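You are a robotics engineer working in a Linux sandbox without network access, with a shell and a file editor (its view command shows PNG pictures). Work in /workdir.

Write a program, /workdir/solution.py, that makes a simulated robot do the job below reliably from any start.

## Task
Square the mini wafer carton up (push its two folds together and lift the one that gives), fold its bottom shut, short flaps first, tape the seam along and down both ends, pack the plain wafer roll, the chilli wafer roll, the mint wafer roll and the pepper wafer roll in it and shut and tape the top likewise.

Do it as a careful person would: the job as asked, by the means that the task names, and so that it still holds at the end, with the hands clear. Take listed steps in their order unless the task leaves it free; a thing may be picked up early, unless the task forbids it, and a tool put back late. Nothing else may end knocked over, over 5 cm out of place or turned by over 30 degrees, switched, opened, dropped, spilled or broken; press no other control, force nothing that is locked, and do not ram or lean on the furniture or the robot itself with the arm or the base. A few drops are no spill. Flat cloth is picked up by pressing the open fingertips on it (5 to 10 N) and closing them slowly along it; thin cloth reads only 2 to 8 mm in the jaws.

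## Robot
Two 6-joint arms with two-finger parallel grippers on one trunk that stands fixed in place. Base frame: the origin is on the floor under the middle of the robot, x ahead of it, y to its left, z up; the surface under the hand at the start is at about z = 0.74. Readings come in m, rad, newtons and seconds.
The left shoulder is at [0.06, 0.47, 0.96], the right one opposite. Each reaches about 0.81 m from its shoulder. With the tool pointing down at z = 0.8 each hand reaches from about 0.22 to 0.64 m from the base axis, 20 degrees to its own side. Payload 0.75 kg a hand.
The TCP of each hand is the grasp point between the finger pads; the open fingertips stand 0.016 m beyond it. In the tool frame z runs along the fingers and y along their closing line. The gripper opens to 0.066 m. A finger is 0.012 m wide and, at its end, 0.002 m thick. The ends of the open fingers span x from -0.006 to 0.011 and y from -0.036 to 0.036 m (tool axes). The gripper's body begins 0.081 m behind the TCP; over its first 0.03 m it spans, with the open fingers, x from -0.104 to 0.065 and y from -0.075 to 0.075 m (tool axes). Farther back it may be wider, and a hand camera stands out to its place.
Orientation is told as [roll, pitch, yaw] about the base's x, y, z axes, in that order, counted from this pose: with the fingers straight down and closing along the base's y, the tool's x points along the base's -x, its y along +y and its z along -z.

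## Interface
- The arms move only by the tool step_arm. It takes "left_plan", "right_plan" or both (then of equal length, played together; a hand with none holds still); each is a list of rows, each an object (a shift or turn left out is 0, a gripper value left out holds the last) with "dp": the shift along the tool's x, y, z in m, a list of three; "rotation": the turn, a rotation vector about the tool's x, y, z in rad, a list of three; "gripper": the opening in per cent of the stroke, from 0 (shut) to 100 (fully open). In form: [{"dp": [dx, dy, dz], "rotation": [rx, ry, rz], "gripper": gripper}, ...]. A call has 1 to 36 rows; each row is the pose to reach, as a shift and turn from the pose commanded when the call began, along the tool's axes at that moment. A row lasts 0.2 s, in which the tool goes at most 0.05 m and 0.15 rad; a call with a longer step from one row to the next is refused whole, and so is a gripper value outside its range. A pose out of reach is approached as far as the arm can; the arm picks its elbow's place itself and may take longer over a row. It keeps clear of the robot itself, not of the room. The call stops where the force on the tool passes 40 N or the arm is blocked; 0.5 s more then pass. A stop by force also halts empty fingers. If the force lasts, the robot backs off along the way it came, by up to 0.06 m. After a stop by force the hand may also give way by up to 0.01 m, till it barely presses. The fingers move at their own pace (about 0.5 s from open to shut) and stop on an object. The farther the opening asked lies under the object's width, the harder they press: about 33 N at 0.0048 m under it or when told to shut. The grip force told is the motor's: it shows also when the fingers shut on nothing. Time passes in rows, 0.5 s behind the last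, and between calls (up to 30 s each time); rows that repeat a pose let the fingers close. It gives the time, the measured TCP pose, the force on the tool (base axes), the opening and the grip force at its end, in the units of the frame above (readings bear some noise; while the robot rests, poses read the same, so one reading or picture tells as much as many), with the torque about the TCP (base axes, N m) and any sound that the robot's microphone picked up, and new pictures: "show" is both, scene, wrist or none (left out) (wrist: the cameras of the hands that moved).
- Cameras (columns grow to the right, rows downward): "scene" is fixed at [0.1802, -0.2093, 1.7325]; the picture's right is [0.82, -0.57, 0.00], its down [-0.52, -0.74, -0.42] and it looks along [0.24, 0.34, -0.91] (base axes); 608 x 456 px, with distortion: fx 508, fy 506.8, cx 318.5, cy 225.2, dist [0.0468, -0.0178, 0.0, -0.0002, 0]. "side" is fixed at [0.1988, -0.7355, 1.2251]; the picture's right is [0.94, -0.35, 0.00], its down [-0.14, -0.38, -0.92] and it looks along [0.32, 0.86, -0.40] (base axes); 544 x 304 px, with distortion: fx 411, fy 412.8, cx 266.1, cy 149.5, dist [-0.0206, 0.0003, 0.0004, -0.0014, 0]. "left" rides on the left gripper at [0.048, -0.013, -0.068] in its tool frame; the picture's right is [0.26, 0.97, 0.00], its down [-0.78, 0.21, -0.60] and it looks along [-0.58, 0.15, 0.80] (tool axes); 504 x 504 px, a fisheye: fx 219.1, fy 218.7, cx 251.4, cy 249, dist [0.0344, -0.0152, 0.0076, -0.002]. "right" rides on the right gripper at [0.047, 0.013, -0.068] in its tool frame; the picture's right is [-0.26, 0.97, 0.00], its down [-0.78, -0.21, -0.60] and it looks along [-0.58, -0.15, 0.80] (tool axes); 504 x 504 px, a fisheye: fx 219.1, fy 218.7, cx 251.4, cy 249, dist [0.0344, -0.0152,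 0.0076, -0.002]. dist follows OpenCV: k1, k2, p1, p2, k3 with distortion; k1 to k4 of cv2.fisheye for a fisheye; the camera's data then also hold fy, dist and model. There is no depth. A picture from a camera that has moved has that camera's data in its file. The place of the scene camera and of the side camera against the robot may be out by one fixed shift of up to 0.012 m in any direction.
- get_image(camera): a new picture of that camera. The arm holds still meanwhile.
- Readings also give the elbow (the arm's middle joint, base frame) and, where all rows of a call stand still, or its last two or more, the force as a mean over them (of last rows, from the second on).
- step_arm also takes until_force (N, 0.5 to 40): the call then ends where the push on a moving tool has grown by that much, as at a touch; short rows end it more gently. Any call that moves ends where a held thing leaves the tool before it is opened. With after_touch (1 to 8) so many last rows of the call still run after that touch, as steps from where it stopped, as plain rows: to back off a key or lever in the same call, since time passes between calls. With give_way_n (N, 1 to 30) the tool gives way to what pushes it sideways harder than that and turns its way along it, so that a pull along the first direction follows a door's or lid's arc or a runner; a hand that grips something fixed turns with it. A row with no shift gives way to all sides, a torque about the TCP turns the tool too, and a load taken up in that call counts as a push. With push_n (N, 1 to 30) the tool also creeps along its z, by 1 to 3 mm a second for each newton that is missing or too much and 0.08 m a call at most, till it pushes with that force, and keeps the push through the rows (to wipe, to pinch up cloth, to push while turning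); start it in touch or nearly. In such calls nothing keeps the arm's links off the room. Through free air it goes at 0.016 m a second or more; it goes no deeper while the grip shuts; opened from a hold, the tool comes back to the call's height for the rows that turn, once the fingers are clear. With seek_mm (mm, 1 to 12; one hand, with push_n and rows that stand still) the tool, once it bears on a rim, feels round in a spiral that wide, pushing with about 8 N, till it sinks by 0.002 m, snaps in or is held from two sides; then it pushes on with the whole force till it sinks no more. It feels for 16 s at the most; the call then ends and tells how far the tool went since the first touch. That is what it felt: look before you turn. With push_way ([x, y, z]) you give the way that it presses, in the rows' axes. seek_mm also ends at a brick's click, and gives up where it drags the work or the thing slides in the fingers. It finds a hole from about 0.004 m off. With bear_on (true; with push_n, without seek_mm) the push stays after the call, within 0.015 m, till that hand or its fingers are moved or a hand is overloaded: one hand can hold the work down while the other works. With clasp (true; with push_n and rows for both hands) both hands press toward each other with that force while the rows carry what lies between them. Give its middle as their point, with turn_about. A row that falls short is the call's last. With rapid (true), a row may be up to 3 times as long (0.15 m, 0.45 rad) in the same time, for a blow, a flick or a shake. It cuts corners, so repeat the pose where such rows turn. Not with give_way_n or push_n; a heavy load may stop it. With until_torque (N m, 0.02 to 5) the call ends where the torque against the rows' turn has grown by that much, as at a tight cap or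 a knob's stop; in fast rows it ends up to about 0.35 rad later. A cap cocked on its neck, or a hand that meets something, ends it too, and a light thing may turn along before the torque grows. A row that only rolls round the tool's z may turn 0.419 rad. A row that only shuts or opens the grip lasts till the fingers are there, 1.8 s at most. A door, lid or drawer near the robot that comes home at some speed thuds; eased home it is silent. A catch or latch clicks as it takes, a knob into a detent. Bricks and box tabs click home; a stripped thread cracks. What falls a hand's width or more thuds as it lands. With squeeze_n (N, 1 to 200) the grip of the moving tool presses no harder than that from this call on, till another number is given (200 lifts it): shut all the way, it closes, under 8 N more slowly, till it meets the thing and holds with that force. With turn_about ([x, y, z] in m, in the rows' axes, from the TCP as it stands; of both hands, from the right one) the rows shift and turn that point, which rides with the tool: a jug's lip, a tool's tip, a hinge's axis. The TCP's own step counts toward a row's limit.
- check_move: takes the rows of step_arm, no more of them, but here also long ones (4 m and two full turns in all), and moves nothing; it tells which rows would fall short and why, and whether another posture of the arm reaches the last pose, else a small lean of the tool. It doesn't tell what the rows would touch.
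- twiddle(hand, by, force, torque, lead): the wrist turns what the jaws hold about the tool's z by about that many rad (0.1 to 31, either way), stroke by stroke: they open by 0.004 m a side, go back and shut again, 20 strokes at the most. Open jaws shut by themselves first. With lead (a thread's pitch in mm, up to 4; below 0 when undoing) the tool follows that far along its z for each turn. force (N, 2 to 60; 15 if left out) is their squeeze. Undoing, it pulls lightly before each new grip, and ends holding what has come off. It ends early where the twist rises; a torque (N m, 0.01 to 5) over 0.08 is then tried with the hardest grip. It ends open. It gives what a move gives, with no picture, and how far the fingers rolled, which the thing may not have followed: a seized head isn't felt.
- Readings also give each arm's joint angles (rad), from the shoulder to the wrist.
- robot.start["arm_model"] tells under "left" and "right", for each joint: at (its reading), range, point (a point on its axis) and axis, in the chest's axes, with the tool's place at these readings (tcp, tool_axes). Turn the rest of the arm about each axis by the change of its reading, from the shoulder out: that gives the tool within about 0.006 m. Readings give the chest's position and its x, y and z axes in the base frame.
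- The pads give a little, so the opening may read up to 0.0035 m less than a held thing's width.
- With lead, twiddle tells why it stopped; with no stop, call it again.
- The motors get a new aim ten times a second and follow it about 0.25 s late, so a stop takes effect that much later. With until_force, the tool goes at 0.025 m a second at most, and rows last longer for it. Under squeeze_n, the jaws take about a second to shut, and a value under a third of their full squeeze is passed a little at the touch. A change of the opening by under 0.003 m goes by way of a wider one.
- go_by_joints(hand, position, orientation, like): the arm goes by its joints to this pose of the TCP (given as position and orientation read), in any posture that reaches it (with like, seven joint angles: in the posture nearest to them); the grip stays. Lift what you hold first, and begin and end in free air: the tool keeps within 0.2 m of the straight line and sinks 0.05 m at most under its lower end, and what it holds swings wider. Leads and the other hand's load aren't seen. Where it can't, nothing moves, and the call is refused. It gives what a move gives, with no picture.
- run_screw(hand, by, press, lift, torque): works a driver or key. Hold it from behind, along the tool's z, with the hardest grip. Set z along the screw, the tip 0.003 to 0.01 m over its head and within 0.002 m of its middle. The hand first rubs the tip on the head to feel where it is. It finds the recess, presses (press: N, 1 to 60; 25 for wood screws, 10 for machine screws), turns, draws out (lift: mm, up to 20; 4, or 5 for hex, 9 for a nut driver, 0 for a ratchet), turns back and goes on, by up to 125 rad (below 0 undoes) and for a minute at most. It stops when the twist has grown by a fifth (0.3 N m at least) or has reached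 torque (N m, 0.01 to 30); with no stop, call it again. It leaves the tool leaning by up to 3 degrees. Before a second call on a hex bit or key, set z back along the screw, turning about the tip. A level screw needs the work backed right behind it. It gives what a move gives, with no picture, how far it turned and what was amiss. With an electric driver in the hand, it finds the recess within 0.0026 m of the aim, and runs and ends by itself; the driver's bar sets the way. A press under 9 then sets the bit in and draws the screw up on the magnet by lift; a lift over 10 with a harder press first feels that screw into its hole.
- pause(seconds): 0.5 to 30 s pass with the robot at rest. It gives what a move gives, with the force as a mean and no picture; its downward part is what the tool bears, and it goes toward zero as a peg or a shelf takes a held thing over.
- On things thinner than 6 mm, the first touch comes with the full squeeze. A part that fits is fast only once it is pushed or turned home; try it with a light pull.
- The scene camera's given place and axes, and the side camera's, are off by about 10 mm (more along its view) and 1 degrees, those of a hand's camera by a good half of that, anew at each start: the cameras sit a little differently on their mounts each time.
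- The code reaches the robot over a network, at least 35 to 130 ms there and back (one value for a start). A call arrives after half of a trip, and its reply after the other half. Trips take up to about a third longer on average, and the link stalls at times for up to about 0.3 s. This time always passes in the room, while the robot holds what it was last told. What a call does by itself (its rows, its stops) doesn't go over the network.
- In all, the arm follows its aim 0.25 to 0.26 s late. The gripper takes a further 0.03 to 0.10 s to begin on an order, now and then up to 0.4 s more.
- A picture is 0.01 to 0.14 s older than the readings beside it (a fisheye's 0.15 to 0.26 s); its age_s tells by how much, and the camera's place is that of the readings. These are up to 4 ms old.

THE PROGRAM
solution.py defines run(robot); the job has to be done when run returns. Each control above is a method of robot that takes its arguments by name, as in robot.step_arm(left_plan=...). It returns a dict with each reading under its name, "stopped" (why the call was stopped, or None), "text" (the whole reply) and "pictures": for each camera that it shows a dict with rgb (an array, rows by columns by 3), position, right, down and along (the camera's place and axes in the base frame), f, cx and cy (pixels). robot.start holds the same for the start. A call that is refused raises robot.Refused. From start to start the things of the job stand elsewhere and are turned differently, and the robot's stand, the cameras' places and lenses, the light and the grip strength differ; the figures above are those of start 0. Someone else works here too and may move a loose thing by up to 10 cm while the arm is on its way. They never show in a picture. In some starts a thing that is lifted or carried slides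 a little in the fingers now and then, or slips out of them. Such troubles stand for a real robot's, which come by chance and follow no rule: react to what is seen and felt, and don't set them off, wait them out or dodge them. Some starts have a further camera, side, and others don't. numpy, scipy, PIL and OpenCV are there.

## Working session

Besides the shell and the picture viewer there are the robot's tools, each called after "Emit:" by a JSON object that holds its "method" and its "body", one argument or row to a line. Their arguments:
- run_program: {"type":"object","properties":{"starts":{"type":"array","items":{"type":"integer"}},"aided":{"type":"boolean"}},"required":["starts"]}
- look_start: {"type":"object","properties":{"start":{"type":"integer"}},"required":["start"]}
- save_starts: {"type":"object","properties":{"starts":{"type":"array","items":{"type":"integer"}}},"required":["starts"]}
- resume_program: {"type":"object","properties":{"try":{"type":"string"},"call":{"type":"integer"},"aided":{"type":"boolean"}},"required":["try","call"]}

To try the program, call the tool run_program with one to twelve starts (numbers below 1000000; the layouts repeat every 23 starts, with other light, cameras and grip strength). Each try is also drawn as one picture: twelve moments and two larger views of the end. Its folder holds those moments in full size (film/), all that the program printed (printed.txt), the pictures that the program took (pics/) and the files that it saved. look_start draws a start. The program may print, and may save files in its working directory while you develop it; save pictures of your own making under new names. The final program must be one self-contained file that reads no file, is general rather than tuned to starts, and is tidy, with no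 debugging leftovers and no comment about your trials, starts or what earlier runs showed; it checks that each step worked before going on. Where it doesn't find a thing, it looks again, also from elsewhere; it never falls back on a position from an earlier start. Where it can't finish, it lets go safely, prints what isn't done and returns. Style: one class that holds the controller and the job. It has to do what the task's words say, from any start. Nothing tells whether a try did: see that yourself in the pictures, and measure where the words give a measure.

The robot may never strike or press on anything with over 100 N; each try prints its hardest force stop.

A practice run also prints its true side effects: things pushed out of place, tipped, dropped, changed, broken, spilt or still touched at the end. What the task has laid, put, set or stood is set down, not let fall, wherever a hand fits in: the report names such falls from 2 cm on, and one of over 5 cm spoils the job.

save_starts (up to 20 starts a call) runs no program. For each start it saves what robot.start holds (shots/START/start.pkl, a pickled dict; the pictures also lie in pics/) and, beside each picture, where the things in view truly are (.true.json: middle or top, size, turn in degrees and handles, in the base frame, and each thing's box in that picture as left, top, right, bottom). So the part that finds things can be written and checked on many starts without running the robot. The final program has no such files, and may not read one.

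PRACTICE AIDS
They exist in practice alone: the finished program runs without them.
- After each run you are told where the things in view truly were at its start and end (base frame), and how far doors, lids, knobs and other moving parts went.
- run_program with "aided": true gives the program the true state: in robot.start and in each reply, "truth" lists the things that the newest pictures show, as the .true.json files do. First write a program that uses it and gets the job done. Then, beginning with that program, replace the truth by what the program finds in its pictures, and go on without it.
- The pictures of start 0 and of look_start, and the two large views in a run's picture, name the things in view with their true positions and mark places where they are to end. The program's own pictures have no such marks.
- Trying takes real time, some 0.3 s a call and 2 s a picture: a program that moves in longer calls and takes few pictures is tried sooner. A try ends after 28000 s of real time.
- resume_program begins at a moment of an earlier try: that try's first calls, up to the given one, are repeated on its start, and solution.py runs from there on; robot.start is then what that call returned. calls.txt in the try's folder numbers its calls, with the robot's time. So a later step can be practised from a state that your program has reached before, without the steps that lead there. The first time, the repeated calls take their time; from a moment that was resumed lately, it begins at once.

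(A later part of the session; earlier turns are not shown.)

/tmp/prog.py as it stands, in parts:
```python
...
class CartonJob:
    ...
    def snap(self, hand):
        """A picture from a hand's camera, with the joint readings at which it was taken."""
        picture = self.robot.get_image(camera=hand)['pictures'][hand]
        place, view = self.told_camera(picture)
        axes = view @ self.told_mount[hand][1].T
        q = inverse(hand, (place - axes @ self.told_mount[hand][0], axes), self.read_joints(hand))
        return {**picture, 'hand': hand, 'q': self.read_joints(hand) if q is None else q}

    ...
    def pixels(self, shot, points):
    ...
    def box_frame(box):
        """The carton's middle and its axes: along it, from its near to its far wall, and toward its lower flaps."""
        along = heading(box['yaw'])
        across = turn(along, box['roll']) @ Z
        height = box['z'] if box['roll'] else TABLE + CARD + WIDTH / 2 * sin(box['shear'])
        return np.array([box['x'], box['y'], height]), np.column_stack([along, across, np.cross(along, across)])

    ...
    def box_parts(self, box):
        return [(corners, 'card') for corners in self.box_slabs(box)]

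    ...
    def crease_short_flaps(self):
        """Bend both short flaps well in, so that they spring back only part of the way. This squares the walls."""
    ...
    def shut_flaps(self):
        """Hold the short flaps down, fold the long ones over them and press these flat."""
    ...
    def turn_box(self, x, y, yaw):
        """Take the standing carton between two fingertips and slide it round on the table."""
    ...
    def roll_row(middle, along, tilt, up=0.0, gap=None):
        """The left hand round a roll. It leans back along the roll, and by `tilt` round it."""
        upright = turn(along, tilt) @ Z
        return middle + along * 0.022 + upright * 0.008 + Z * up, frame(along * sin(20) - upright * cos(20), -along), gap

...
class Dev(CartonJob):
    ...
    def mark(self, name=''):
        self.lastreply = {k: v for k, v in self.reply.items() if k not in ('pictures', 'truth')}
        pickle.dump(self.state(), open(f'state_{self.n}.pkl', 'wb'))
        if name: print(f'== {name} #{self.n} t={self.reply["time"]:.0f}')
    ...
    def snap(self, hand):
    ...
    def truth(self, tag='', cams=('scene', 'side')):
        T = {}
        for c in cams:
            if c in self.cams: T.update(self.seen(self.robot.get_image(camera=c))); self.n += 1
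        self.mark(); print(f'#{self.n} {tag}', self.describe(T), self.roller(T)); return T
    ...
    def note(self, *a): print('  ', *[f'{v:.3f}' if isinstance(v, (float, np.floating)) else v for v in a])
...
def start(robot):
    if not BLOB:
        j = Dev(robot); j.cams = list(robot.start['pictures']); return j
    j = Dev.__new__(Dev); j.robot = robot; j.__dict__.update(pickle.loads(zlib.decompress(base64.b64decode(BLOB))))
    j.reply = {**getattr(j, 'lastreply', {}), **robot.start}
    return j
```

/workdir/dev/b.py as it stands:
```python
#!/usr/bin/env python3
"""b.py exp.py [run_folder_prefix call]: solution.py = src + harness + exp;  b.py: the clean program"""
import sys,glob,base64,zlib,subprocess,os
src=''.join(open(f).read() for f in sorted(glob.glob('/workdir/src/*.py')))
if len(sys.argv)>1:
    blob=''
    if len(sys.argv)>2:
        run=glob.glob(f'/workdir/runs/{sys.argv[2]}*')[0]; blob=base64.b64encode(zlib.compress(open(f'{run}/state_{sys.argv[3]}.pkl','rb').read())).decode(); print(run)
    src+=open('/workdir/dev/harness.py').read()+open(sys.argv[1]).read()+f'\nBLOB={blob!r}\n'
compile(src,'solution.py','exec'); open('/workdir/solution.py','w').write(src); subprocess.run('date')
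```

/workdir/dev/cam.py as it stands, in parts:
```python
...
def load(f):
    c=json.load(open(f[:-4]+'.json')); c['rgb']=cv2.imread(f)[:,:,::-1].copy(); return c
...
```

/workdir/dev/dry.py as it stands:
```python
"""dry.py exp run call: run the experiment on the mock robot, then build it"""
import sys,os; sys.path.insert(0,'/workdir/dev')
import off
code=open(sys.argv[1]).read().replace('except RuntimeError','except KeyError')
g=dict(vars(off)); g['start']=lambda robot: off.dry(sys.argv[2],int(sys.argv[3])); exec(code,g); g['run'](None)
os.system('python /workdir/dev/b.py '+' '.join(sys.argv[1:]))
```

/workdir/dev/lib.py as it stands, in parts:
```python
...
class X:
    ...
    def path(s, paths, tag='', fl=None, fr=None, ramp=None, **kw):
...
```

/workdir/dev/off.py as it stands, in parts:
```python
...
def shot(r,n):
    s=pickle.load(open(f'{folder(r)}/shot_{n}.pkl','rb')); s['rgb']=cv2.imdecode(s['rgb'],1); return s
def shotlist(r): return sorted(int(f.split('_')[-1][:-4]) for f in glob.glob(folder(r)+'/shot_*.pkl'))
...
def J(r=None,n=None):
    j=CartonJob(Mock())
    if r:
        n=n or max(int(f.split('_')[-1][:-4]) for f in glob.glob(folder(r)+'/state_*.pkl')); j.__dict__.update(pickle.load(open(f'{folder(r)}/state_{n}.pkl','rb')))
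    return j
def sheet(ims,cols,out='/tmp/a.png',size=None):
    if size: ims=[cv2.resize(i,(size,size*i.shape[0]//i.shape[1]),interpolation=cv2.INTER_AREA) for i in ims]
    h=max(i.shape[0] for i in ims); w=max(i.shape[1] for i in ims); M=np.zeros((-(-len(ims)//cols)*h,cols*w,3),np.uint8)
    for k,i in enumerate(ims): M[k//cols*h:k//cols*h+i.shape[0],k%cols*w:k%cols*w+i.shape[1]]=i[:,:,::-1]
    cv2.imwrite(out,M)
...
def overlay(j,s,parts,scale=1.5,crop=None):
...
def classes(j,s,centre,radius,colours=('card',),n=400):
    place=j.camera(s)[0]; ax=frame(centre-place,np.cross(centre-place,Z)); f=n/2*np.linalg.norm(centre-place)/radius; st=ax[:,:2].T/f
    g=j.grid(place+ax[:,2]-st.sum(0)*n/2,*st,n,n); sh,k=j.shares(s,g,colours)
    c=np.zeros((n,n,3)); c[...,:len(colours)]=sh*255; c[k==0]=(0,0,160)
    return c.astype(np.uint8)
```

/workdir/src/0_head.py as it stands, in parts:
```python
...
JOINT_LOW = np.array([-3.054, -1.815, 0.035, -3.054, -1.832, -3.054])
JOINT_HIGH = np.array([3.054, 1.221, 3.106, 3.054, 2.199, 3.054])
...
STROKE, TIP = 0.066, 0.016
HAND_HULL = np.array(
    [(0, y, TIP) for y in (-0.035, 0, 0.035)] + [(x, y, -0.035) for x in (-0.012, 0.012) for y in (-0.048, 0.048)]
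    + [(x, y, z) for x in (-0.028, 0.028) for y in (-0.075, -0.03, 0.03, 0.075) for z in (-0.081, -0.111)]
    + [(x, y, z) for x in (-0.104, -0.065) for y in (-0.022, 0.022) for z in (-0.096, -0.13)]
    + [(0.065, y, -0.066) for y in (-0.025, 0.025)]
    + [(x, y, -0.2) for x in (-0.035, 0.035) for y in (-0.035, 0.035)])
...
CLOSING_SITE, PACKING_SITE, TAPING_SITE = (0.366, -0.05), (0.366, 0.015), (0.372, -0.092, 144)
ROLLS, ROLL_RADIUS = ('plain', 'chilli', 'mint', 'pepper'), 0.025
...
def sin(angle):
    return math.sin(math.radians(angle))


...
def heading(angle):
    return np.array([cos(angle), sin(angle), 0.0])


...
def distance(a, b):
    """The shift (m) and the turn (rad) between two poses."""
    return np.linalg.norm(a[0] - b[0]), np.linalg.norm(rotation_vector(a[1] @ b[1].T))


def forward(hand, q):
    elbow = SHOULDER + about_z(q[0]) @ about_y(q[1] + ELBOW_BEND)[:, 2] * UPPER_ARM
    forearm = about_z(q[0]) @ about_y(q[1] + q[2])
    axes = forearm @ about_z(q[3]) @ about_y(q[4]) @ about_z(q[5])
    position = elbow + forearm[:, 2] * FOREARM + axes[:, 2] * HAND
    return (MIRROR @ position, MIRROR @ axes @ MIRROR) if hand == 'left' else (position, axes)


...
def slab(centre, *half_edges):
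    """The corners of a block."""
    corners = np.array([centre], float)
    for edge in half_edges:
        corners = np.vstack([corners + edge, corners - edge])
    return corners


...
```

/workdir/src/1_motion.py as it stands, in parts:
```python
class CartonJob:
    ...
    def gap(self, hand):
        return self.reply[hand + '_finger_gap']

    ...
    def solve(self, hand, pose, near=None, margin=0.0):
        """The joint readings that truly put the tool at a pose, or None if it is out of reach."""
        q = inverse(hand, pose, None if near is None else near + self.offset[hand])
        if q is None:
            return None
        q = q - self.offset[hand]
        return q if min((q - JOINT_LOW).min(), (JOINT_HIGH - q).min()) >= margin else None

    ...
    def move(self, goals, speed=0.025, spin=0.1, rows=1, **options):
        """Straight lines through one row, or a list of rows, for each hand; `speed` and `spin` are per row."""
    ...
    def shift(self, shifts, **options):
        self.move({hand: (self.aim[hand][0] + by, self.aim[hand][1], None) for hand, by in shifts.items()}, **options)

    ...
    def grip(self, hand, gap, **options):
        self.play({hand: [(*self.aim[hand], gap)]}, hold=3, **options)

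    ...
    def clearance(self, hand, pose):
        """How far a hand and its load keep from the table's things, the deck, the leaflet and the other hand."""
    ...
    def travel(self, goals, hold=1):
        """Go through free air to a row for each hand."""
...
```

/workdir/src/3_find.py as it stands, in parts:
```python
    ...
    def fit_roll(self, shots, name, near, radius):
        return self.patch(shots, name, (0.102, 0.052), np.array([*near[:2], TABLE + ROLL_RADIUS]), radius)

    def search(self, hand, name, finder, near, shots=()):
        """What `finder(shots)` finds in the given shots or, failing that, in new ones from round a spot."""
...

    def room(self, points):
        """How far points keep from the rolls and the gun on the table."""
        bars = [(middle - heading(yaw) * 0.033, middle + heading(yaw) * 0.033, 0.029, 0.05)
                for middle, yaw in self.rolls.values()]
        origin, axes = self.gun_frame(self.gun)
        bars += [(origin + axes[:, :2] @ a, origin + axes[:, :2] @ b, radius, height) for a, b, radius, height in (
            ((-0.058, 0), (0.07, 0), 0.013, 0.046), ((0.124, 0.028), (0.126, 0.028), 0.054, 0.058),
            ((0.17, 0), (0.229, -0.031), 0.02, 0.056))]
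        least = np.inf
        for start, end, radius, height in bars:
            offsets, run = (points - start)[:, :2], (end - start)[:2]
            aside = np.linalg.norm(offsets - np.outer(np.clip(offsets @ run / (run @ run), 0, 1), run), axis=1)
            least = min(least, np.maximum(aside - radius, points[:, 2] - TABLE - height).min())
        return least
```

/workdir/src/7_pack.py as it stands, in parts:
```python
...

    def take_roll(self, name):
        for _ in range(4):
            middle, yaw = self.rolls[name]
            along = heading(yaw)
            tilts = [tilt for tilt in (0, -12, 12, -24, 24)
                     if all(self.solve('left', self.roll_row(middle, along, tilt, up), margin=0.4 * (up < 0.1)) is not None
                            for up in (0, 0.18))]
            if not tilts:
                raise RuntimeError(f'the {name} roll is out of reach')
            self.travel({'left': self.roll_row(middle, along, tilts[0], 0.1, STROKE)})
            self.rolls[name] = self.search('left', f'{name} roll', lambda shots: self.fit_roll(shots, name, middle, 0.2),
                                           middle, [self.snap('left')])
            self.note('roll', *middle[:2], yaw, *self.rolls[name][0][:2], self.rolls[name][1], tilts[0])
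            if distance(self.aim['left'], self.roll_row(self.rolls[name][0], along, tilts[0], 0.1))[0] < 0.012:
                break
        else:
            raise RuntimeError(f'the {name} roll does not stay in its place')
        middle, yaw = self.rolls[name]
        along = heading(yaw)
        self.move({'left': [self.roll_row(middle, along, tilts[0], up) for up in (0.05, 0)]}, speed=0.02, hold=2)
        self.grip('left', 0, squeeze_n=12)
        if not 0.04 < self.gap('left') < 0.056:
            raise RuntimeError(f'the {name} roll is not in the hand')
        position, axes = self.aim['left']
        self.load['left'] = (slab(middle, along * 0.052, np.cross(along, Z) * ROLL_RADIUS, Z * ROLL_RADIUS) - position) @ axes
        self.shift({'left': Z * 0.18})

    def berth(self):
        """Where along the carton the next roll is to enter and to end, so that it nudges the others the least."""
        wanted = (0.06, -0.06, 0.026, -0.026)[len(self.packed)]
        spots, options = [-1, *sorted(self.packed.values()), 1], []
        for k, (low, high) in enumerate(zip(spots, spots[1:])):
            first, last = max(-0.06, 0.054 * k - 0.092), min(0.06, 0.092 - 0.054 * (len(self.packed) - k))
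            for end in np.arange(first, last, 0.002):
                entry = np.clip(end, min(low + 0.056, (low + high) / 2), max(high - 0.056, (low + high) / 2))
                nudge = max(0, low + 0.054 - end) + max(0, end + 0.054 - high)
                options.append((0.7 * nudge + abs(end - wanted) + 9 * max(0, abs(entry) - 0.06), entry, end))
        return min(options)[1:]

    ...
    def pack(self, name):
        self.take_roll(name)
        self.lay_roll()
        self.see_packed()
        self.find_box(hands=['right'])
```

Emit:
{"method": "resume_program", "body": {
  "try": "069_start1",
  "call": 194,
  "aided": true
}}

```text
start 1: the program ran to its end; ended at 552 s after 81 calls; force stops 0; side effects: none; picture: runs/071_start1/film.png
truly, at the start (base frame, m): mini wafer carton middle [0.432, 0.033, 0.742], turned -88.0 degrees; plain wafer roll middle [0.285, 0.288, 0.765], turned -98.0 degrees; mini wafer carton inside top [0.398, 0.031, 0.816], turned -88.0 degrees; chilli wafer roll middle [0.394, 0.282, 0.765], turned -91.0 degrees; mint wafer roll middle [0.472, 0.322, 0.765], turned -102.0 degrees; pepper wafer roll middle [0.559, 0.294, 0.765], turned -103.0 degrees; mini wafer carton front bottom flap middle [0.355, 0.03, 0.742], turned to 0.0 degrees (shut 90.0, open 0.0); mini wafer carton left bottom flap middle [0.357, 0.077, 0.748], turned to 0.0 degrees (shut 90.0, open 0.0); mini wafer carton back bottom flap middle [0.36, -0.115, 0.751], turned to 0.0 degrees (shut 90.0, open 0.0); mini wafer carton left wall middle [0.431, 0.08, 0.748], turned to 2.0 degrees (shut 90.0, open 0.0); mini wafer carton right bottom flap middle [0.366, -0.163, 0.744], turned to -0.0 degrees (shut 90.0, open 0.0); mini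 wafer carton back wall middle [0.438, -0.112, 0.751], turned to 178.0 degrees (shut 90.0, open 0.0); mini wafer carton front top flap middle [0.51, 0.035, 0.742], turned to 0.0 degrees (shut 90.0, open 0.0); mini wafer carton left top flap middle [0.504, 0.083, 0.748], turned to 0.0 degrees (shut 90.0, open 0.0); mini wafer carton back top flap middle [0.515, -0.109, 0.751], turned to 0.0 degrees (shut 90.0, open 0.0); red tape gun middle [0.434, -0.326, 0.769], turned 10.0 degrees
truly, at the end (base frame, m): mini wafer carton middle [0.447, 0.016, 0.782], turned -89.0 degrees; plain wafer roll middle [0.372, 0.105, 0.772], turned -179.0 degrees; mini wafer carton inside top [0.373, 0.015, 0.748], turned -89.0 degrees; chilli wafer roll middle [0.376, -0.04, 0.772], turned -179.0 degrees; mint wafer roll middle [0.371, 0.042, 0.769], turned -178.0 degrees; pepper wafer roll middle [0.597, 0.243, 0.766], turned -24.0 degrees; mini wafer carton right top flap middle [0.375, -0.107, 0.856], turned to -0.0 degrees (shut 90.0, open 0.0); mini wafer carton right wall middle [0.374, -0.107, 0.782], turned to 89.8 degrees (shut 90.0, open 0.0); mini wafer carton back top flap middle [0.299, 0.013, 0.86], turned to 1.1 degrees (shut 90.0, open 0.0); mini wafer carton front top flap middle [0.447, 0.016, 0.86], turned to -0.1 degrees (shut 90.0, open 0.0); mini wafer carton left wall middle [0.371, 0.136, 0.782], turned to 89.8 degrees (shut 90.0, open 0.0); mini wafer carton right bottom flap middle [0.374, -0.07, 0.745], turned to 89.7 degrees (shut 90.0, open 0.0); mini wafer carton left top flap middle [0.371, 0.136, 0.856], turned to 0.0 degrees (shut 90.0, open 0.0); mini wafer carton back wall middle [0.299, 0.013, 0.782], turned to 90.2 degrees (shut 90.0, open 0.0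); mini wafer carton left bottom flap middle [0.372, 0.099, 0.745], turned to 89.7 degrees (shut 90.0, open 0.0); carton leaflet middle [0.752, 0.079, 0.873], turned -94.0 degrees
truly, parts that move: mini wafer carton front bottom flap turns from 90 (shut) to 0 (open) degrees: 0 at the start, 0 to 90.2 on the way, 90 at the end; mini wafer carton left bottom flap turns from 90 (shut) to 0 (open) degrees: 0 at the start, 0 to 90 on the way, 89.7 at the end; mini wafer carton back bottom flap turns from 90 (shut) to 0 (open) degrees: 0 at the start, 0 to 90.3 on the way, 90 at the end; mini wafer carton left wall turns from 90 (shut) to 0 (open) degrees: 2 at the start, 2 to 89.8 on the way, 89.8 at the end; mini wafer carton right bottom flap turns from 90 (shut) to 0 (open) degrees: -0 at the start, -0 to 90 on the way, 89.7 at the end; mini wafer carton back wall turns from 90 (shut) to 0 (open) degrees: 178 at the start, 90.2 to 178 on the way, 90.2 at the end; mini wafer carton front top flap turns from 90 (shut) to 0 (open) degrees: 0 at the start, -0.2 to 0.7 on the way, -0.1 at the end; mini wafer carton left top flap turns from 90 (shut) to 0 (open) degrees: 0 at the start, 0 to 0 on the way, 0 at the end
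   approach 0.000 0.725
#203 box 382,-38 yaw 91 roll 90 sh 89 fl 86,82,77,79 fit 0.77 || wall 90 bot 90/90/90/90 top ?/?/0/-0 c=386,-38,854 yaw -90 tilt 90
== back #203 t=416
   approach 0.002 0.719
#212 turned wall 90 bot 90/90/90/90 top ?/1/0/-0 c=384,-38,878 yaw -89 tilt 92 
#215 down wall 90 bot 90/90/90/90 top ?/1/0/-0 c=373,14,782 yaw -89 tilt 90 
#220 box 370,14 yaw 91 roll 90 sh 89 fl 2,1,-2,1 fit 0.81,0.66 || wall 90 bot ?/?/90/90 top 0/1/0/-0 c=373,14,782 yaw -89 tilt 90
== over #220 t=448
   roll 0.282 0.290 82.875 0.283 0.290 82.405 0
   berth 0.058 0.058
   approach 0.000 0.675
   packed {'plain': np.float64(0.06797612880352769)}
#235 box 367,15 yaw 91 roll 90 sh 89 fl 8,-0,2,-1 fit 0.53,0.82 || wall 90 bot 90/90/?/90 top 0/1/0/-0 c=373,14,782 yaw -89 tilt 90
== plain #235 t=480
#237  wall 90 bot 90/90/?/90 top 0/1/0/-0 c=373,14,782 yaw -89 tilt 90 
{'pla': [0.373, 0.077, 0.772], 'chi': [0.394, 0.282, 0.765], 'min': [0.472, 0.322, 0.765], 'pep': [0.559, 0.294, 0.765]}
   roll 0.391 0.284 90.000 0.392 0.283 90.000 0
   berth -0.060 -0.060
   approach 0.002 0.788
   packed {'plain': np.float64(0.06608326341164811), 'chilli': np.float64(-0.05811765141582573)}
#252 box 366,14 yaw 91 roll 90 sh 89 fl 11,-2,2,-1 fit 0.43,0.87 || wall 90 bot 90/90/90/? top -0/1/0/-0 c=373,14,782 yaw -89 tilt 90
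== chilli #252 t=510
#254  wall 90 bot 90/90/90/? top -0/1/0/-0 c=373,14,782 yaw -89 tilt 90 
{'pla': [0.373, 0.077, 0.772], 'chi': [0.376, -0.041, 0.772], 'min': [0.472, 0.322, 0.765], 'pep': [0.559, 0.294, 0.765]}
   roll 0.470 0.325 78.408 0.470 0.323 78.179 0
   berth 0.010 0.026
   approach 0.000 0.805
   packed {'plain': np.float64(0.0959310428120132), 'chilli': np.float64(-0.05712228926128406), 'mint': np.float64(0.029952795657116442)}
#269 box 367,15 yaw 91 roll 90 sh 89 fl 9,-1,0,-0 fit 0.87 || wall 90 bot 90/90/?/90 top -0/1/0/-0 c=373,14,782 yaw -89 tilt 90
== mint #269 t=540
#271  wall 90 bot 90/90/?/90 top -0/1/0/-0 c=373,14,782 yaw -89 tilt 90 
{'pla': [0.372, 0.105, 0.772], 'chi': [0.376, -0.04, 0.772], 'min': [0.371, 0.042, 0.769], 'pep': [0.559, 0.294, 0.765]}
   roll 0.559 0.294 78.111 0.556 0.294 77.196 -12
FAILED the pepper roll is not in the hand
```

```bash
cd /workdir; tail -12 runs/071_start1/moves.txt; tail -5 runs/071_start1/calls.txt | cut -c1-200; ls runs/071_start1 | grep -v pkl; tail -c 1500 runs/071_start1/log.jsonl
```

```text
#258 take_roll |l 473,351,757 e=-2,0,-1 F=0,-0,1 g=48/10 
#259 take_roll |l 476,349,940 e=0,-0,2 F=-0,-0,-2 g=48/10 
#260 travel |l 398,19,933 e=-1,-2,-2 F=-3,5,-2 g=48/10 
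#262 lay_roll |l 397,28,811 e=-1,3,-4 F=-0,-1,1 g=48/10 
#263 lay_roll |l 397,43,761 e=-1,2,-3 F=-1,-0,2 g=48/10 
#264 lay_roll |l 397,43,761 e=-1,2,-3 F=-0,0,0 g=58/0 
#265 lay_roll |l 396,13,932 e=-2,-1,-3 F=-3,5,-1 g=58/0 
#266 see_packed |l 396,13,933 e=-2,-1,-2 F=-2,3,-0 g=66/0 
#268 travel |r 372,-137,987 e=-2,-0,2 F=1,0,-1 g=66/0 
#272 travel |l 564,320,855 e=-2,-0,-3 F=1,0,2 g=66/0 
#274 take_roll |l 562,320,754 e=-2,-0,-4 F=0,-0,1 g=66/0 
#275 take_roll |l 561,321,752 e=-3,1,-6 F=-0,0,1 g=0/0 
271 541.0 s get_image
272 544.4 s step_arm
273 544.5 s get_image
274 546.7 s step_arm
275 552.1 s step_arm
calls.txt
film
film.png
moves.txt
pics
printed.txt
solution.pytail: cannot open 'runs/071_start1/log.jsonl' for reading: No such file or directory
```

View /workdir/runs/071_start1/film.png

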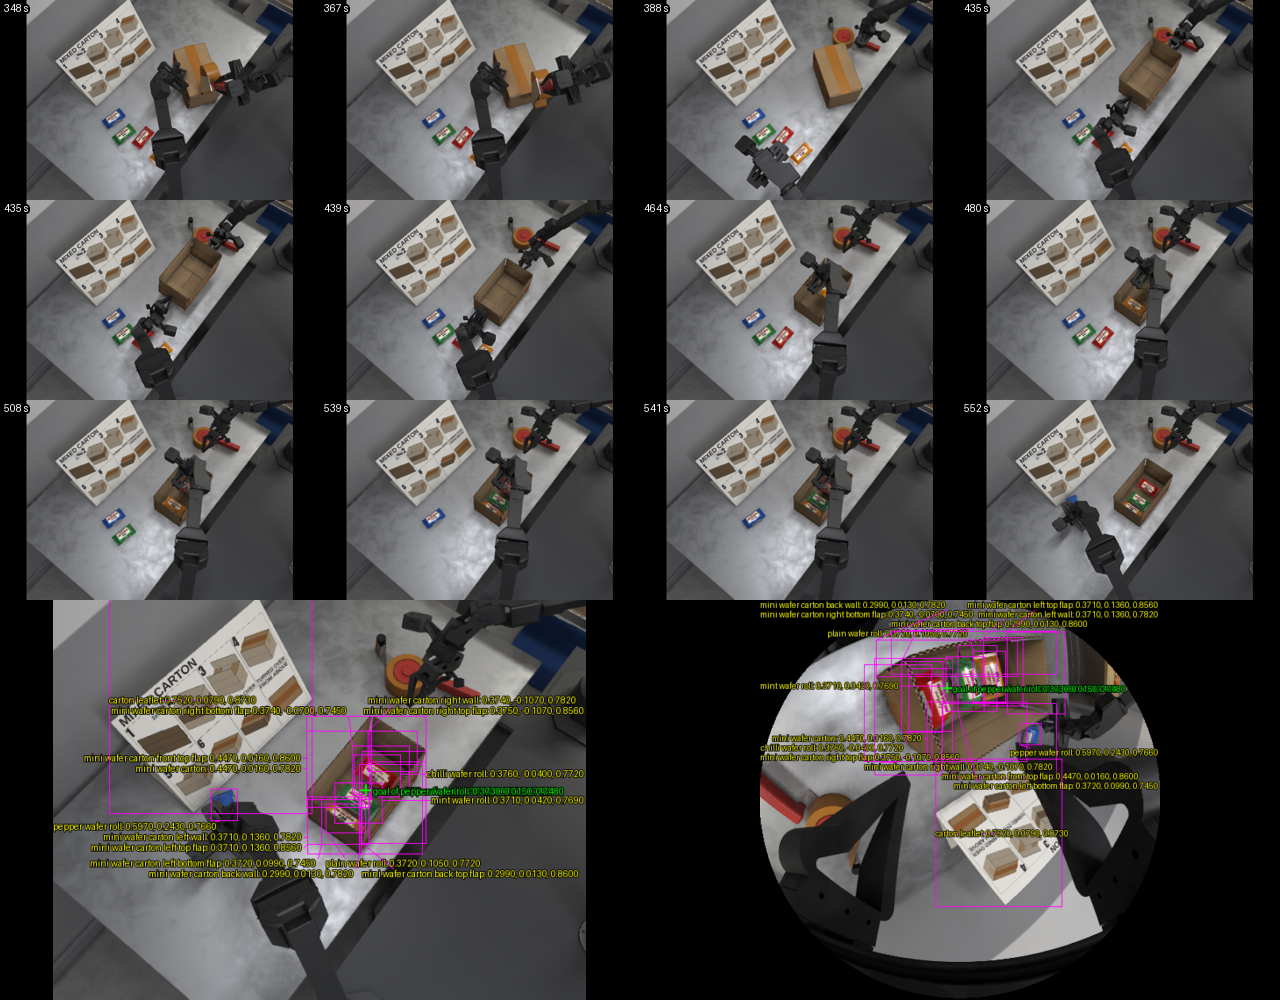

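```bash
cd /workdir; cat > dev/x.py <<'E'
def run(robot):
    j=start(robot); j.verbose=True
    def t(tag):
        T=j.truth(tag,cams=('left',)); print({n[:3]:(t['centre'],t['yaw']) for n,t in T.items() if 'pep' in n})
    t('start')
    middle,yaw=np.array([0.556,0.294,0.765]),77.2; along=heading(yaw)
    for up in (0.08,0.06,0.04,0.02,0):
        j.move({'left': j.roll_row(middle, along, -12, up)}, speed=0.02, hold=1); t(up)
    j.grip('left', 0, squeeze_n=12); t('grip')
E
python dev/b.py dev/x.py 071_start1 273
```

```text
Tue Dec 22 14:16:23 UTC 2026
/workdir/runs/071_start1
```

Emit:
{"method": "resume_program", "body": {
  "try": "071_start1",
  "call": 273,
  "aided": true
}}

```text
start 1: the program ran to its end; ended at 556 s after 13 calls; force stops 0; side effects: none; picture: runs/072_start1/film.png
truly, at the start (base frame, m): mini wafer carton middle [0.432, 0.033, 0.742], turned -88.0 degrees; plain wafer roll middle [0.285, 0.288, 0.765], turned -98.0 degrees; mini wafer carton inside top [0.398, 0.031, 0.816], turned -88.0 degrees; chilli wafer roll middle [0.394, 0.282, 0.765], turned -91.0 degrees; mint wafer roll middle [0.472, 0.322, 0.765], turned -102.0 degrees; pepper wafer roll middle [0.559, 0.294, 0.765], turned -103.0 degrees; mini wafer carton front bottom flap middle [0.355, 0.03, 0.742], turned to 0.0 degrees (shut 90.0, open 0.0); mini wafer carton left bottom flap middle [0.357, 0.077, 0.748], turned to 0.0 degrees (shut 90.0, open 0.0); mini wafer carton back bottom flap middle [0.36, -0.115, 0.751], turned to 0.0 degrees (shut 90.0, open 0.0); mini wafer carton left wall middle [0.431, 0.08, 0.748], turned to 2.0 degrees (shut 90.0, open 0.0); mini wafer carton right bottom flap middle [0.366, -0.163, 0.744],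 turned to -0.0 degrees (shut 90.0, open 0.0); mini wafer carton back wall middle [0.438, -0.112, 0.751], turned to 178.0 degrees (shut 90.0, open 0.0); mini wafer carton front top flap middle [0.51, 0.035, 0.742], turned to 0.0 degrees (shut 90.0, open 0.0); mini wafer carton left top flap middle [0.504, 0.083, 0.748], turned to 0.0 degrees (shut 90.0, open 0.0); mini wafer carton back top flap middle [0.515, -0.109, 0.751], turned to 0.0 degrees (shut 90.0, open 0.0); red tape gun middle [0.434, -0.326, 0.769], turned 10.0 degrees
truly, at the end (base frame, m): mini wafer carton middle [0.447, 0.016, 0.782], turned -89.0 degrees; plain wafer roll middle [0.372, 0.105, 0.772], turned -179.0 degrees; mini wafer carton inside top [0.373, 0.015, 0.748], turned -89.0 degrees; chilli wafer roll middle [0.376, -0.04, 0.772], turned -179.0 degrees; mint wafer roll middle [0.371, 0.042, 0.769], turned -178.0 degrees; pepper wafer roll middle [0.597, 0.243, 0.766], turned -24.0 degrees; mini wafer carton right top flap middle [0.375, -0.107, 0.856], turned to -0.0 degrees (shut 90.0, open 0.0); mini wafer carton right wall middle [0.374, -0.107, 0.782], turned to 89.8 degrees (shut 90.0, open 0.0); mini wafer carton back top flap middle [0.299, 0.013, 0.86], turned to 1.1 degrees (shut 90.0, open 0.0); mini wafer carton front top flap middle [0.447, 0.016, 0.86], turned to -0.1 degrees (shut 90.0, open 0.0); mini wafer carton left wall middle [0.371, 0.136, 0.782], turned to 89.8 degrees (shut 90.0, open 0.0); mini wafer carton right bottom flap middle [0.374, -0.07, 0.745], turned to 89.7 degrees (shut 90.0, open 0.0); mini wafer carton left top flap middle [0.371, 0.136, 0.856], turned to 0.0 degrees (shut 90.0, open 0.0); mini wafer carton back wall middle [0.299, 0.013,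 0.782], turned to 90.2 degrees (shut 90.0, open 0.0); mini wafer carton left bottom flap middle [0.372, 0.099, 0.745], turned to 89.7 degrees (shut 90.0, open 0.0); carton leaflet middle [0.752, 0.079, 0.873], turned -94.0 degrees
truly, parts that move: mini wafer carton front bottom flap turns from 90 (shut) to 0 (open) degrees: 0 at the start, 0 to 90.2 on the way, 90 at the end; mini wafer carton left bottom flap turns from 90 (shut) to 0 (open) degrees: 0 at the start, 0 to 90 on the way, 89.7 at the end; mini wafer carton back bottom flap turns from 90 (shut) to 0 (open) degrees: 0 at the start, 0 to 90.3 on the way, 90 at the end; mini wafer carton left wall turns from 90 (shut) to 0 (open) degrees: 2 at the start, 2 to 89.8 on the way, 89.8 at the end; mini wafer carton right bottom flap turns from 90 (shut) to 0 (open) degrees: -0 at the start, -0 to 90 on the way, 89.7 at the end; mini wafer carton back wall turns from 90 (shut) to 0 (open) degrees: 178 at the start, 90.2 to 178 on the way, 90.2 at the end; mini wafer carton front top flap turns from 90 (shut) to 0 (open) degrees: 0 at the start, -0.2 to 0.7 on the way, -0.1 at the end; mini wafer carton left top flap turns from 90 (shut) to 0 (open) degrees: 0 at the start, 0 to 0 on the way, 0 at the end
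#274 start wall 90 bot ?/90/?/90 top -0/1/0/-0 c=373,14,782 yaw -89 tilt 90 
{'pep': ([0.559, 0.294, 0.765], -103.0)}
#275 run |l 562,321,835 e=-2,0,-4 F=-0,-0,2 g=66/0 
#276 0.08 wall 90 bot ?/?/90/90 top -0/1/0/-0 c=373,14,782 yaw -89 tilt 90 
{'pep': ([0.559, 0.294, 0.765], -103.0)}
#277 run |l 562,319,818 e=-1,-1,-0 F=1,0,2 g=66/0 
#278 0.06 wall 90 bot ?/?/90/90 top -0/1/0/-0 c=373,14,782 yaw -89 tilt 90 
{'pep': ([0.597, 0.243, 0.766], -24.0)}
#279 run |l 561,318,796 e=-3,-2,-2 F=1,-2,1 g=66/0 
#280 0.04 wall 90 bot ?/?/90/90 top -0/1/0/-0 c=373,14,782 yaw -89 tilt 90 
{'pep': ([0.597, 0.243, 0.766], -24.0)}
#281 run |l 561,319,775 e=-3,-2,-3 F=1,-1,1 g=66/0 
#282 0.02 wall 90 bot ?/?/90/90 top -0/1/0/-0 c=373,14,782 yaw -89 tilt 90 
{'pep': ([0.597, 0.243, 0.766], -24.0)}
#283 run |l 560,319,755 e=-3,-2,-3 F=1,-1,2 g=66/0 
#284 0 wall 90 bot ?/?/90/90 top -0/1/0/-0 c=373,14,782 yaw -89 tilt 90 
{'pep': ([0.597, 0.243, 0.766], -24.0)}
#285 run |l 559,319,751 e=-4,-1,-7 F=-1,1,1 g=0/0 
#286 grip wall 90 bot ?/?/90/90 top -0/1/0/-0 c=373,14,782 yaw -89 tilt 90 
{'pep': ([0.597, 0.243, 0.766], -24.0)}
```

```bash
cd /workdir; python - <<'E'
p='src/7_pack.py'; s=open(p).read()
a=s.index("    def take_roll(self"); b=s.index("    def berth(self")
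s=s[:a]+'''    def roll_grasp(self, name):
        """The way along a roll and the tilt that leave the hand within reach and clearest of all else."""
        middle, yaw = self.rolls[name]

        def merit(option):
            rows = [self.roll_row(middle, heading(option[0]), option[1], up) for up in (0, 0.1, 0.18)]
            postures = [self.solve('left', row) for row in rows]
            if any(q is None for q in postures) or np.abs(np.diff(postures, axis=0)).max() > 1.5:
                return -np.inf
            leeway = min((postures - JOINT_LOW).min(), (JOINT_HIGH - postures).min(), np.abs(postures)[:, 4].min())
            room = min(self.clearance('left', rows[0])[[1, 2, -1]].min(),
                       self.room(rows[0][0] + HAND_HULL @ rows[0][1].T, but=name))
            return min(room, 0.012) + 0.02 * min(leeway, 0.45) - 0.0001 * abs(option[1]) + 0.001 * sin(option[0])

        best = max(((yaw + back, tilt) for back in (0, 180) for tilt in (0, -12, 12, -24, 24)), key=merit)
        if merit(best) == -np.inf:
            raise RuntimeError(f'the {name} roll is out of reach')
        return heading(best[0]), best[1]

    def take_roll(self, name):
        for _ in range(4):
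            middle, grasp = self.rolls[name][0], self.roll_grasp(name)
            self.travel({'left': self.roll_row(middle, *grasp, 0.1, STROKE)})
            self.rolls[name] = self.search('left', f'{name} roll', lambda shots: self.fit_roll(shots, name, middle, 0.2),
                                           middle, [self.snap('left')])
            middle, yaw = self.rolls[name]
            along, tilt = heading(yaw) * np.sign(heading(yaw) @ grasp[0]), grasp[1]
            self.note('roll', *middle[:2], yaw, *along[:2], tilt)
            if (np.array(distance(self.aim['left'], self.roll_row(middle, along, tilt, 0.1))) < (0.012, 0.15)).all():
                break
        else:
            raise RuntimeError(f'the {name} roll does not stay in its place')
        self.move({'left': [self.roll_row(middle, along, tilt, up) for up in (0.05, 0)]}, 0.01, hold=2, until_force=12)
        self.grip('left', 0, squeeze_n=12)
        if not 0.04 < self.gap('left') < 0.056:
            self.grip('left', STROKE, squeeze_n=200)
            raise RuntimeError(f'the {name} roll is not in the hand')
        position, axes = self.aim['left']
        self.load['left'] = (slab(middle, along * 0.052, np.cross(along, Z) * ROLL_RADIUS, Z * ROLL_RADIUS) - position) @ axes
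        self.shift({'left': Z * 0.18})

'''+s[b:]
open(p,'w').write(s)
p='src/3_find.py'; s=open(p).read()
s=s.replace('''    def room(self, points):
        """How far points keep from the rolls and the gun on the table."""''','''    def room(self, points, but=None):
        """How far points keep from the gun and from the rolls on the table, `but` one."""''')
s=s.replace("for middle, yaw in self.rolls.values()]","for name, (middle, yaw) in self.rolls.items() if name != but and name not in self.packed]")
open(p,'w').write(s)
E
cat > dev/x.py <<'E'
def run(robot):
    j=start(robot); j.verbose=True
    for k in range(2):
        try:
            j.pack('pepper'); j.mark('pepper')
            T=j.truth(); print({n[:3]:t['centre'] for n,t in T.items() if 'roll' in n}); break
        except RuntimeError as e: print('FAILED',e); j.shift({'left':Z*0.1})
    j.verbose=False
    try:
        j.crease_short_flaps(); j.mark('creased')
        j.shut_flaps(); j.mark('shut')
        j.turn_box(*TAPING_SITE); j.mark('turned')
    except RuntimeError as e: print('FAILED',e)
E
python dev/dry.py dev/x.py 071_start1 271
```

```text
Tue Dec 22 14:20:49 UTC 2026
/workdir/runs/071_start1
ok ('pepper',) 96
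{}
ok ('creased',) 158
ok ('shut',) 323
ok ('turned',) 392
```

Emit:
{"method": "resume_program", "body": {
  "try": "071_start1",
  "call": 271,
  "aided": true
}}

```text
start 1: the program ran to its end; ended at 660 s after 60 calls; force stops 0; side effects: none; picture: runs/073_start1/film.png
truly, at the start (base frame, m): mini wafer carton middle [0.432, 0.033, 0.742], turned -88.0 degrees; plain wafer roll middle [0.285, 0.288, 0.765], turned -98.0 degrees; mini wafer carton inside top [0.398, 0.031, 0.816], turned -88.0 degrees; chilli wafer roll middle [0.394, 0.282, 0.765], turned -91.0 degrees; mint wafer roll middle [0.472, 0.322, 0.765], turned -102.0 degrees; pepper wafer roll middle [0.559, 0.294, 0.765], turned -103.0 degrees; mini wafer carton front bottom flap middle [0.355, 0.03, 0.742], turned to 0.0 degrees (shut 90.0, open 0.0); mini wafer carton left bottom flap middle [0.357, 0.077, 0.748], turned to 0.0 degrees (shut 90.0, open 0.0); mini wafer carton back bottom flap middle [0.36, -0.115, 0.751], turned to 0.0 degrees (shut 90.0, open 0.0); mini wafer carton left wall middle [0.431, 0.08, 0.748], turned to 2.0 degrees (shut 90.0, open 0.0); mini wafer carton right bottom flap middle [0.366, -0.163, 0.744], turned to -0.0 degrees (shut 90.0, open 0.0); mini wafer carton back wall middle [0.438, -0.112, 0.751], turned to 178.0 degrees (shut 90.0, open 0.0); mini wafer carton front top flap middle [0.51, 0.035, 0.742], turned to 0.0 degrees (shut 90.0, open 0.0); mini wafer carton left top flap middle [0.504, 0.083, 0.748], turned to 0.0 degrees (shut 90.0, open 0.0); mini wafer carton back top flap middle [0.515, -0.109, 0.751], turned to 0.0 degrees (shut 90.0, open 0.0); red tape gun middle [0.434, -0.326, 0.769], turned 10.0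 degrees
truly, at the end (base frame, m): mini wafer carton middle [0.449, 0.016, 0.782], turned -89.0 degrees; plain wafer roll middle [0.373, 0.105, 0.772], turned -179.0 degrees; mini wafer carton inside top [0.375, 0.015, 0.748], turned -89.0 degrees; chilli wafer roll middle [0.374, -0.08, 0.772], turned -179.0 degrees; mint wafer roll middle [0.371, 0.051, 0.769], turned -179.0 degrees; pepper wafer roll middle [0.378, -0.012, 0.769], turned 0.0 degrees; mini wafer carton right top flap middle [0.376, -0.076, 0.839], turned to 57.5 degrees (shut 90.0, open 0.0); mini wafer carton left top flap middle [0.373, 0.105, 0.839], turned to 57.6 degrees (shut 90.0, open 0.0); mini wafer carton right wall middle [0.376, -0.107, 0.782], turned to 89.8 degrees (shut 90.0, open 0.0); mini wafer carton front top flap middle [0.449, 0.016, 0.86], turned to -0.1 degrees (shut 90.0, open 0.0); mini wafer carton back top flap middle [0.301, 0.013, 0.86], turned to 1.1 degrees (shut 90.0, open 0.0); mini wafer carton left wall middle [0.373, 0.137, 0.782], turned to 89.8 degrees (shut 90.0, open 0.0); mini wafer carton right bottom flap middle [0.376, -0.07, 0.745], turned to 89.7 degrees (shut 90.0, open 0.0); mini wafer carton left bottom flap middle [0.374, 0.1, 0.745], turned to 89.7 degrees (shut 90.0, open 0.0); mini wafer carton back wall middle [0.3, 0.013, 0.782], turned to 90.2 degrees (shut 90.0, open 0.0); mini wafer carton front bottom flap middle [0.412, 0.015, 0.742], turned to 90.0 degrees (shut 90.0, open 0.0)
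truly, parts that move: mini wafer carton front bottom flap turns from 90 (shut) to 0 (open) degrees: 0 at the start, 0 to 90.2 on the way, 90 at the end; mini wafer carton left bottom flap turns from 90 (shut) to 0 (open) degrees: 0 at the start, 0 to 90 on the way, 89.7 at the end; mini wafer carton back bottom flap turns from 90 (shut) to 0 (open) degrees: 0 at the start, 0 to 90.3 on the way, 90 at the end; mini wafer carton left wall turns from 90 (shut) to 0 (open) degrees: 2 at the start, 2 to 89.8 on the way, 89.8 at the end; mini wafer carton right bottom flap turns from 90 (shut) to 0 (open) degrees: -0 at the start, -0 to 90 on the way, 89.7 at the end; mini wafer carton back wall turns from 90 (shut) to 0 (open) degrees: 178 at the start, 90.2 to 178 on the way, 90.2 at the end; mini wafer carton front top flap turns from 90 (shut) to 0 (open) degrees: 0 at the start, -0.2 to 0.7 on the way, -0.1 at the end; mini wafer carton left top flap turns from 90 (shut) to 0 (open) degrees: 0 at the start, 0 to 106 on the way, 57.6 at the end
   roll 0.556 0.294 77.196 0.222 0.975 -12
#274 take_roll |l 561,322,754 e=-3,2,-4 F=1,-0,2 g=66/0 
#275 take_roll |l 560,322,753 e=-4,2,-5 F=-2,1,1 g=0/0 
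#276 take_roll |l 559,323,752 e=-5,2,-6 F=-2,1,1 g=66/0 
FAILED the pepper roll is not in the hand
#277 run |l 566,321,857 e=2,-0,-1 F=0,-0,-2 g=66/0 
   roll 0.596 0.243 155.556 -0.910 0.414 -12
   roll 0.595 0.243 155.056 0.907 -0.422 0
#282 take_roll |l 618,233,753 e=-2,2,-5 F=-2,0,1 g=66/0 
#283 take_roll |l 618,234,751 e=-2,3,-6 F=-3,1,1 g=48/10 
#284 take_roll |l 622,234,937 e=2,3,-1 F=1,-0,-3 g=48/10 
   berth -0.014 -0.026
   approach 0.001 0.831
#287 lay_roll |l 397,3,812 e=-3,1,-4 F=-1,-0,1 g=48/10 
#288 lay_roll |l 399,-11,763 e=-1,-0,-0 F=-2,4,2 g=48/10 
#289 lay_roll |l 398,-11,763 e=-2,-1,0 F=-1,2,-0 g=58/0 
#290 lay_roll |l 399,16,936 e=0,-0,0 F=0,-2,-2 g=58/0 
#291 see_packed |l 400,16,940 e=1,-0,5 F=3,-5,0 g=66/0 
   packed {'plain': np.float64(0.09692506219678816), 'chilli': np.float64(-0.09909915576318241), 'mint': np.float64(0.03994785015656309), 'pepper': np.float64(-0.027169721149350942)}
#294 box 369,15 yaw 91 roll 90 sh 89 fl 8,-1,0,0 fit 0.86 || wall 90 bot 90/90/90/? top -0/1/0/-0 c=374,14,782 yaw -89 tilt 90
== pepper #294 t=591
#296  wall 90 bot 90/90/90/? top -0/1/0/-0 c=374,14,782 yaw -89 tilt 90 
{'pla': [0.372, 0.105, 0.772], 'chi': [0.374, -0.08, 0.772], 'min': [0.371, 0.051, 0.769], 'pep': [0.377, -0.012, 0.769]}
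   approach 0.004 0.534
#302 box 371,15 yaw 91 roll 90 sh 89 fl 1,0,-2,2 fit 0.77 || wall 90 bot ?/90/90/90 top -0/1/0/-0 c=374,14,782 yaw -89 tilt 90
   approach 0.002 0.721
#309 creased wall 90 bot 90/?/90/90 top -0/1/106/106 c=374,14,782 yaw -89 tilt 90 
#313 box 371,18 yaw 91 roll 90 sh 87 fl 2,0,78,59 fit 0.70,0.38,0.70,0.71 || wall 90 bot ?/?/90/90 top -0/1/58/58 c=374,14,782 yaw -89 tilt 90
== creased #313 t=614
   approach 0.001 0.502
#319 box 371,18 yaw 91 roll 90 sh 87 fl 3,-0,104,51 fit 0.72,0.25,0.72,0.72 || wall 90 bot 90/?/90/90 top -0/1/58/58 c=374,14,782 yaw -89 tilt 90
   approach 0.001 0.539
#325 box 371,18 yaw 91 roll 90 sh 87 fl 2,-0,103,51 fit 0.72,0.29,0.69,0.66 || wall 90 bot ?/90/90/90 top -0/1/58/58 c=374,14,782 yaw -89 tilt 90
   approach 0.001 0.523
#331 box 370,18 yaw 91 roll 90 sh 87 fl 3,-1,103,51 fit 0.73,0.26,0.73,0.73 || wall 90 bot 90/?/90/90 top -0/1/58/58 c=374,14,782 yaw -89 tilt 90
FAILED the carton does not stay in its place
```

```bash
cd /workdir; cat > /tmp/t.py <<'E'
import sys; sys.path.insert(0,'dev')
from off import *
print(shotlist('073'))
j=J('073',331); b={**j.box,'left':58,'right':58,'shear':90}
ims=[]
for n in (330,331,327,328):
    s=shot('073',n); ims.append(overlay(j,s,j.box_parts(b),1.5)); 
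for n in (330,331,327,328):
    s=shot('073',n); ims.append(classes(j,s,j.box_frame(b)[0]+Z*0.03,0.2))
sheet(ims,4,size=380)
E
python /tmp/t.py
```

```text
[273, 279, 281, 286, 292, 294, 298, 299, 301, 302, 304, 305, 312, 313, 315, 316, 318, 319, 321, 322, 324, 325, 327, 328, 330, 331]
```

View /tmp/a.png

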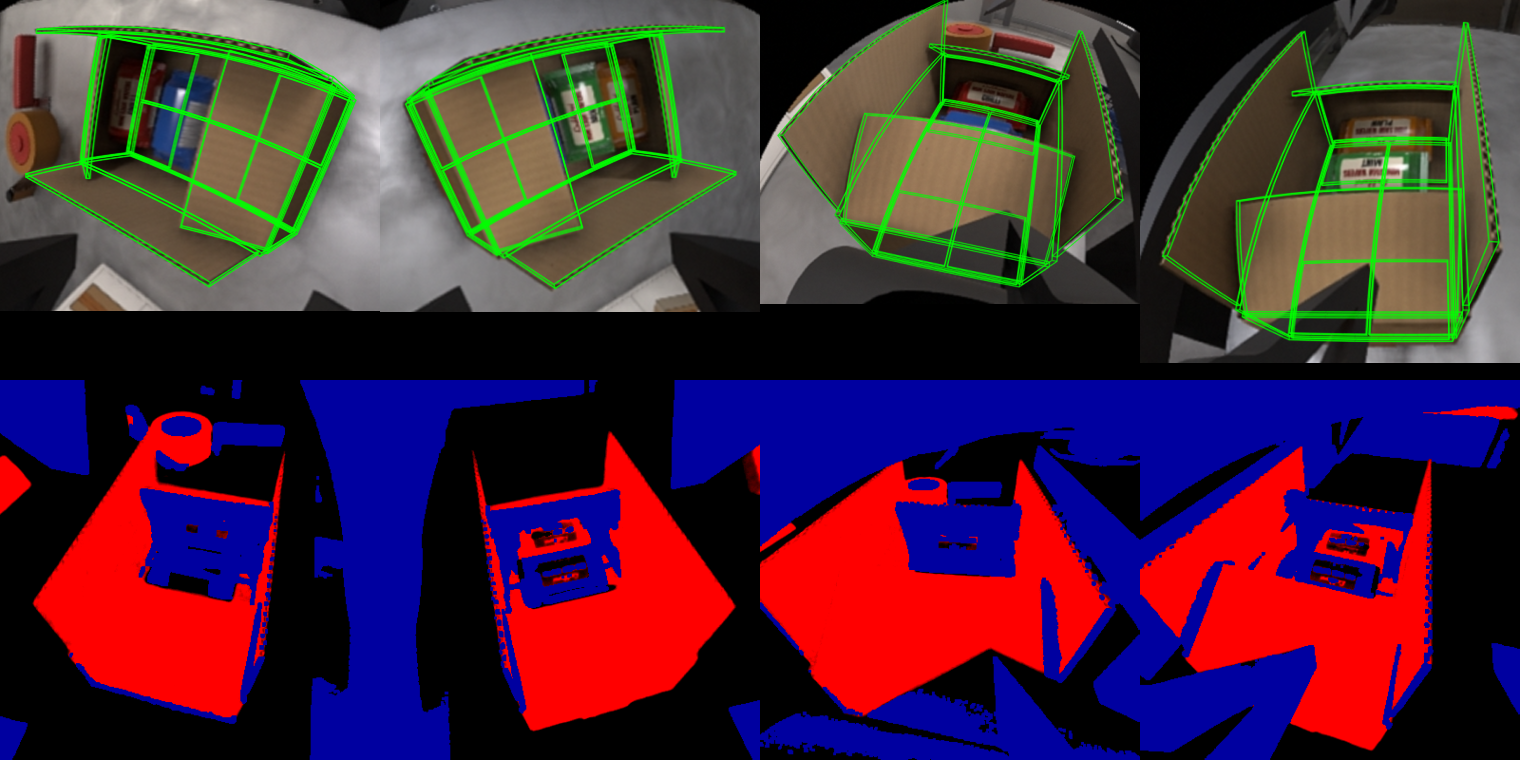

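```bash
cd /workdir; cat > /tmp/t.py <<'E'
import sys; sys.path.insert(0,'dev')
from off import *
j=J('073',331)
ims=[]
for n,g in ((330,0.066),(331,0.066),(327,0),(328,0.066),(304,0),(305,0)):
    s=shot('073',n); im=cv2.convertScaleAbs(s['rgb'],alpha=1.6)
    p,R=forward(s['hand'],s['q']+j.offset[s['hand']])
    for side in (-1,1):
        C=np.array([(x,side*(g/2+y),z) for z,xs,ys in ((0.018,(-0.004,0.004),(-0.001,0.004)),(-0.06,(-0.03,0.03),(-0.002,0.034))) for x in xs for y in ys])
        P=np.array([a+(b-a)*t for a in C for b in C for t in np.linspace(0,0.5,6)])
        u,v=j.pixels(s,p+P@R.T); q=np.clip(np.c_[u,v],-200,700).astype(np.int32)
        cv2.polylines(im,[cv2.convexHull(q)],True,(0,255,0),1)
    ims.append(im)
sheet(ims,3)
E
python /tmp/t.py
```

```text
(no output)
```

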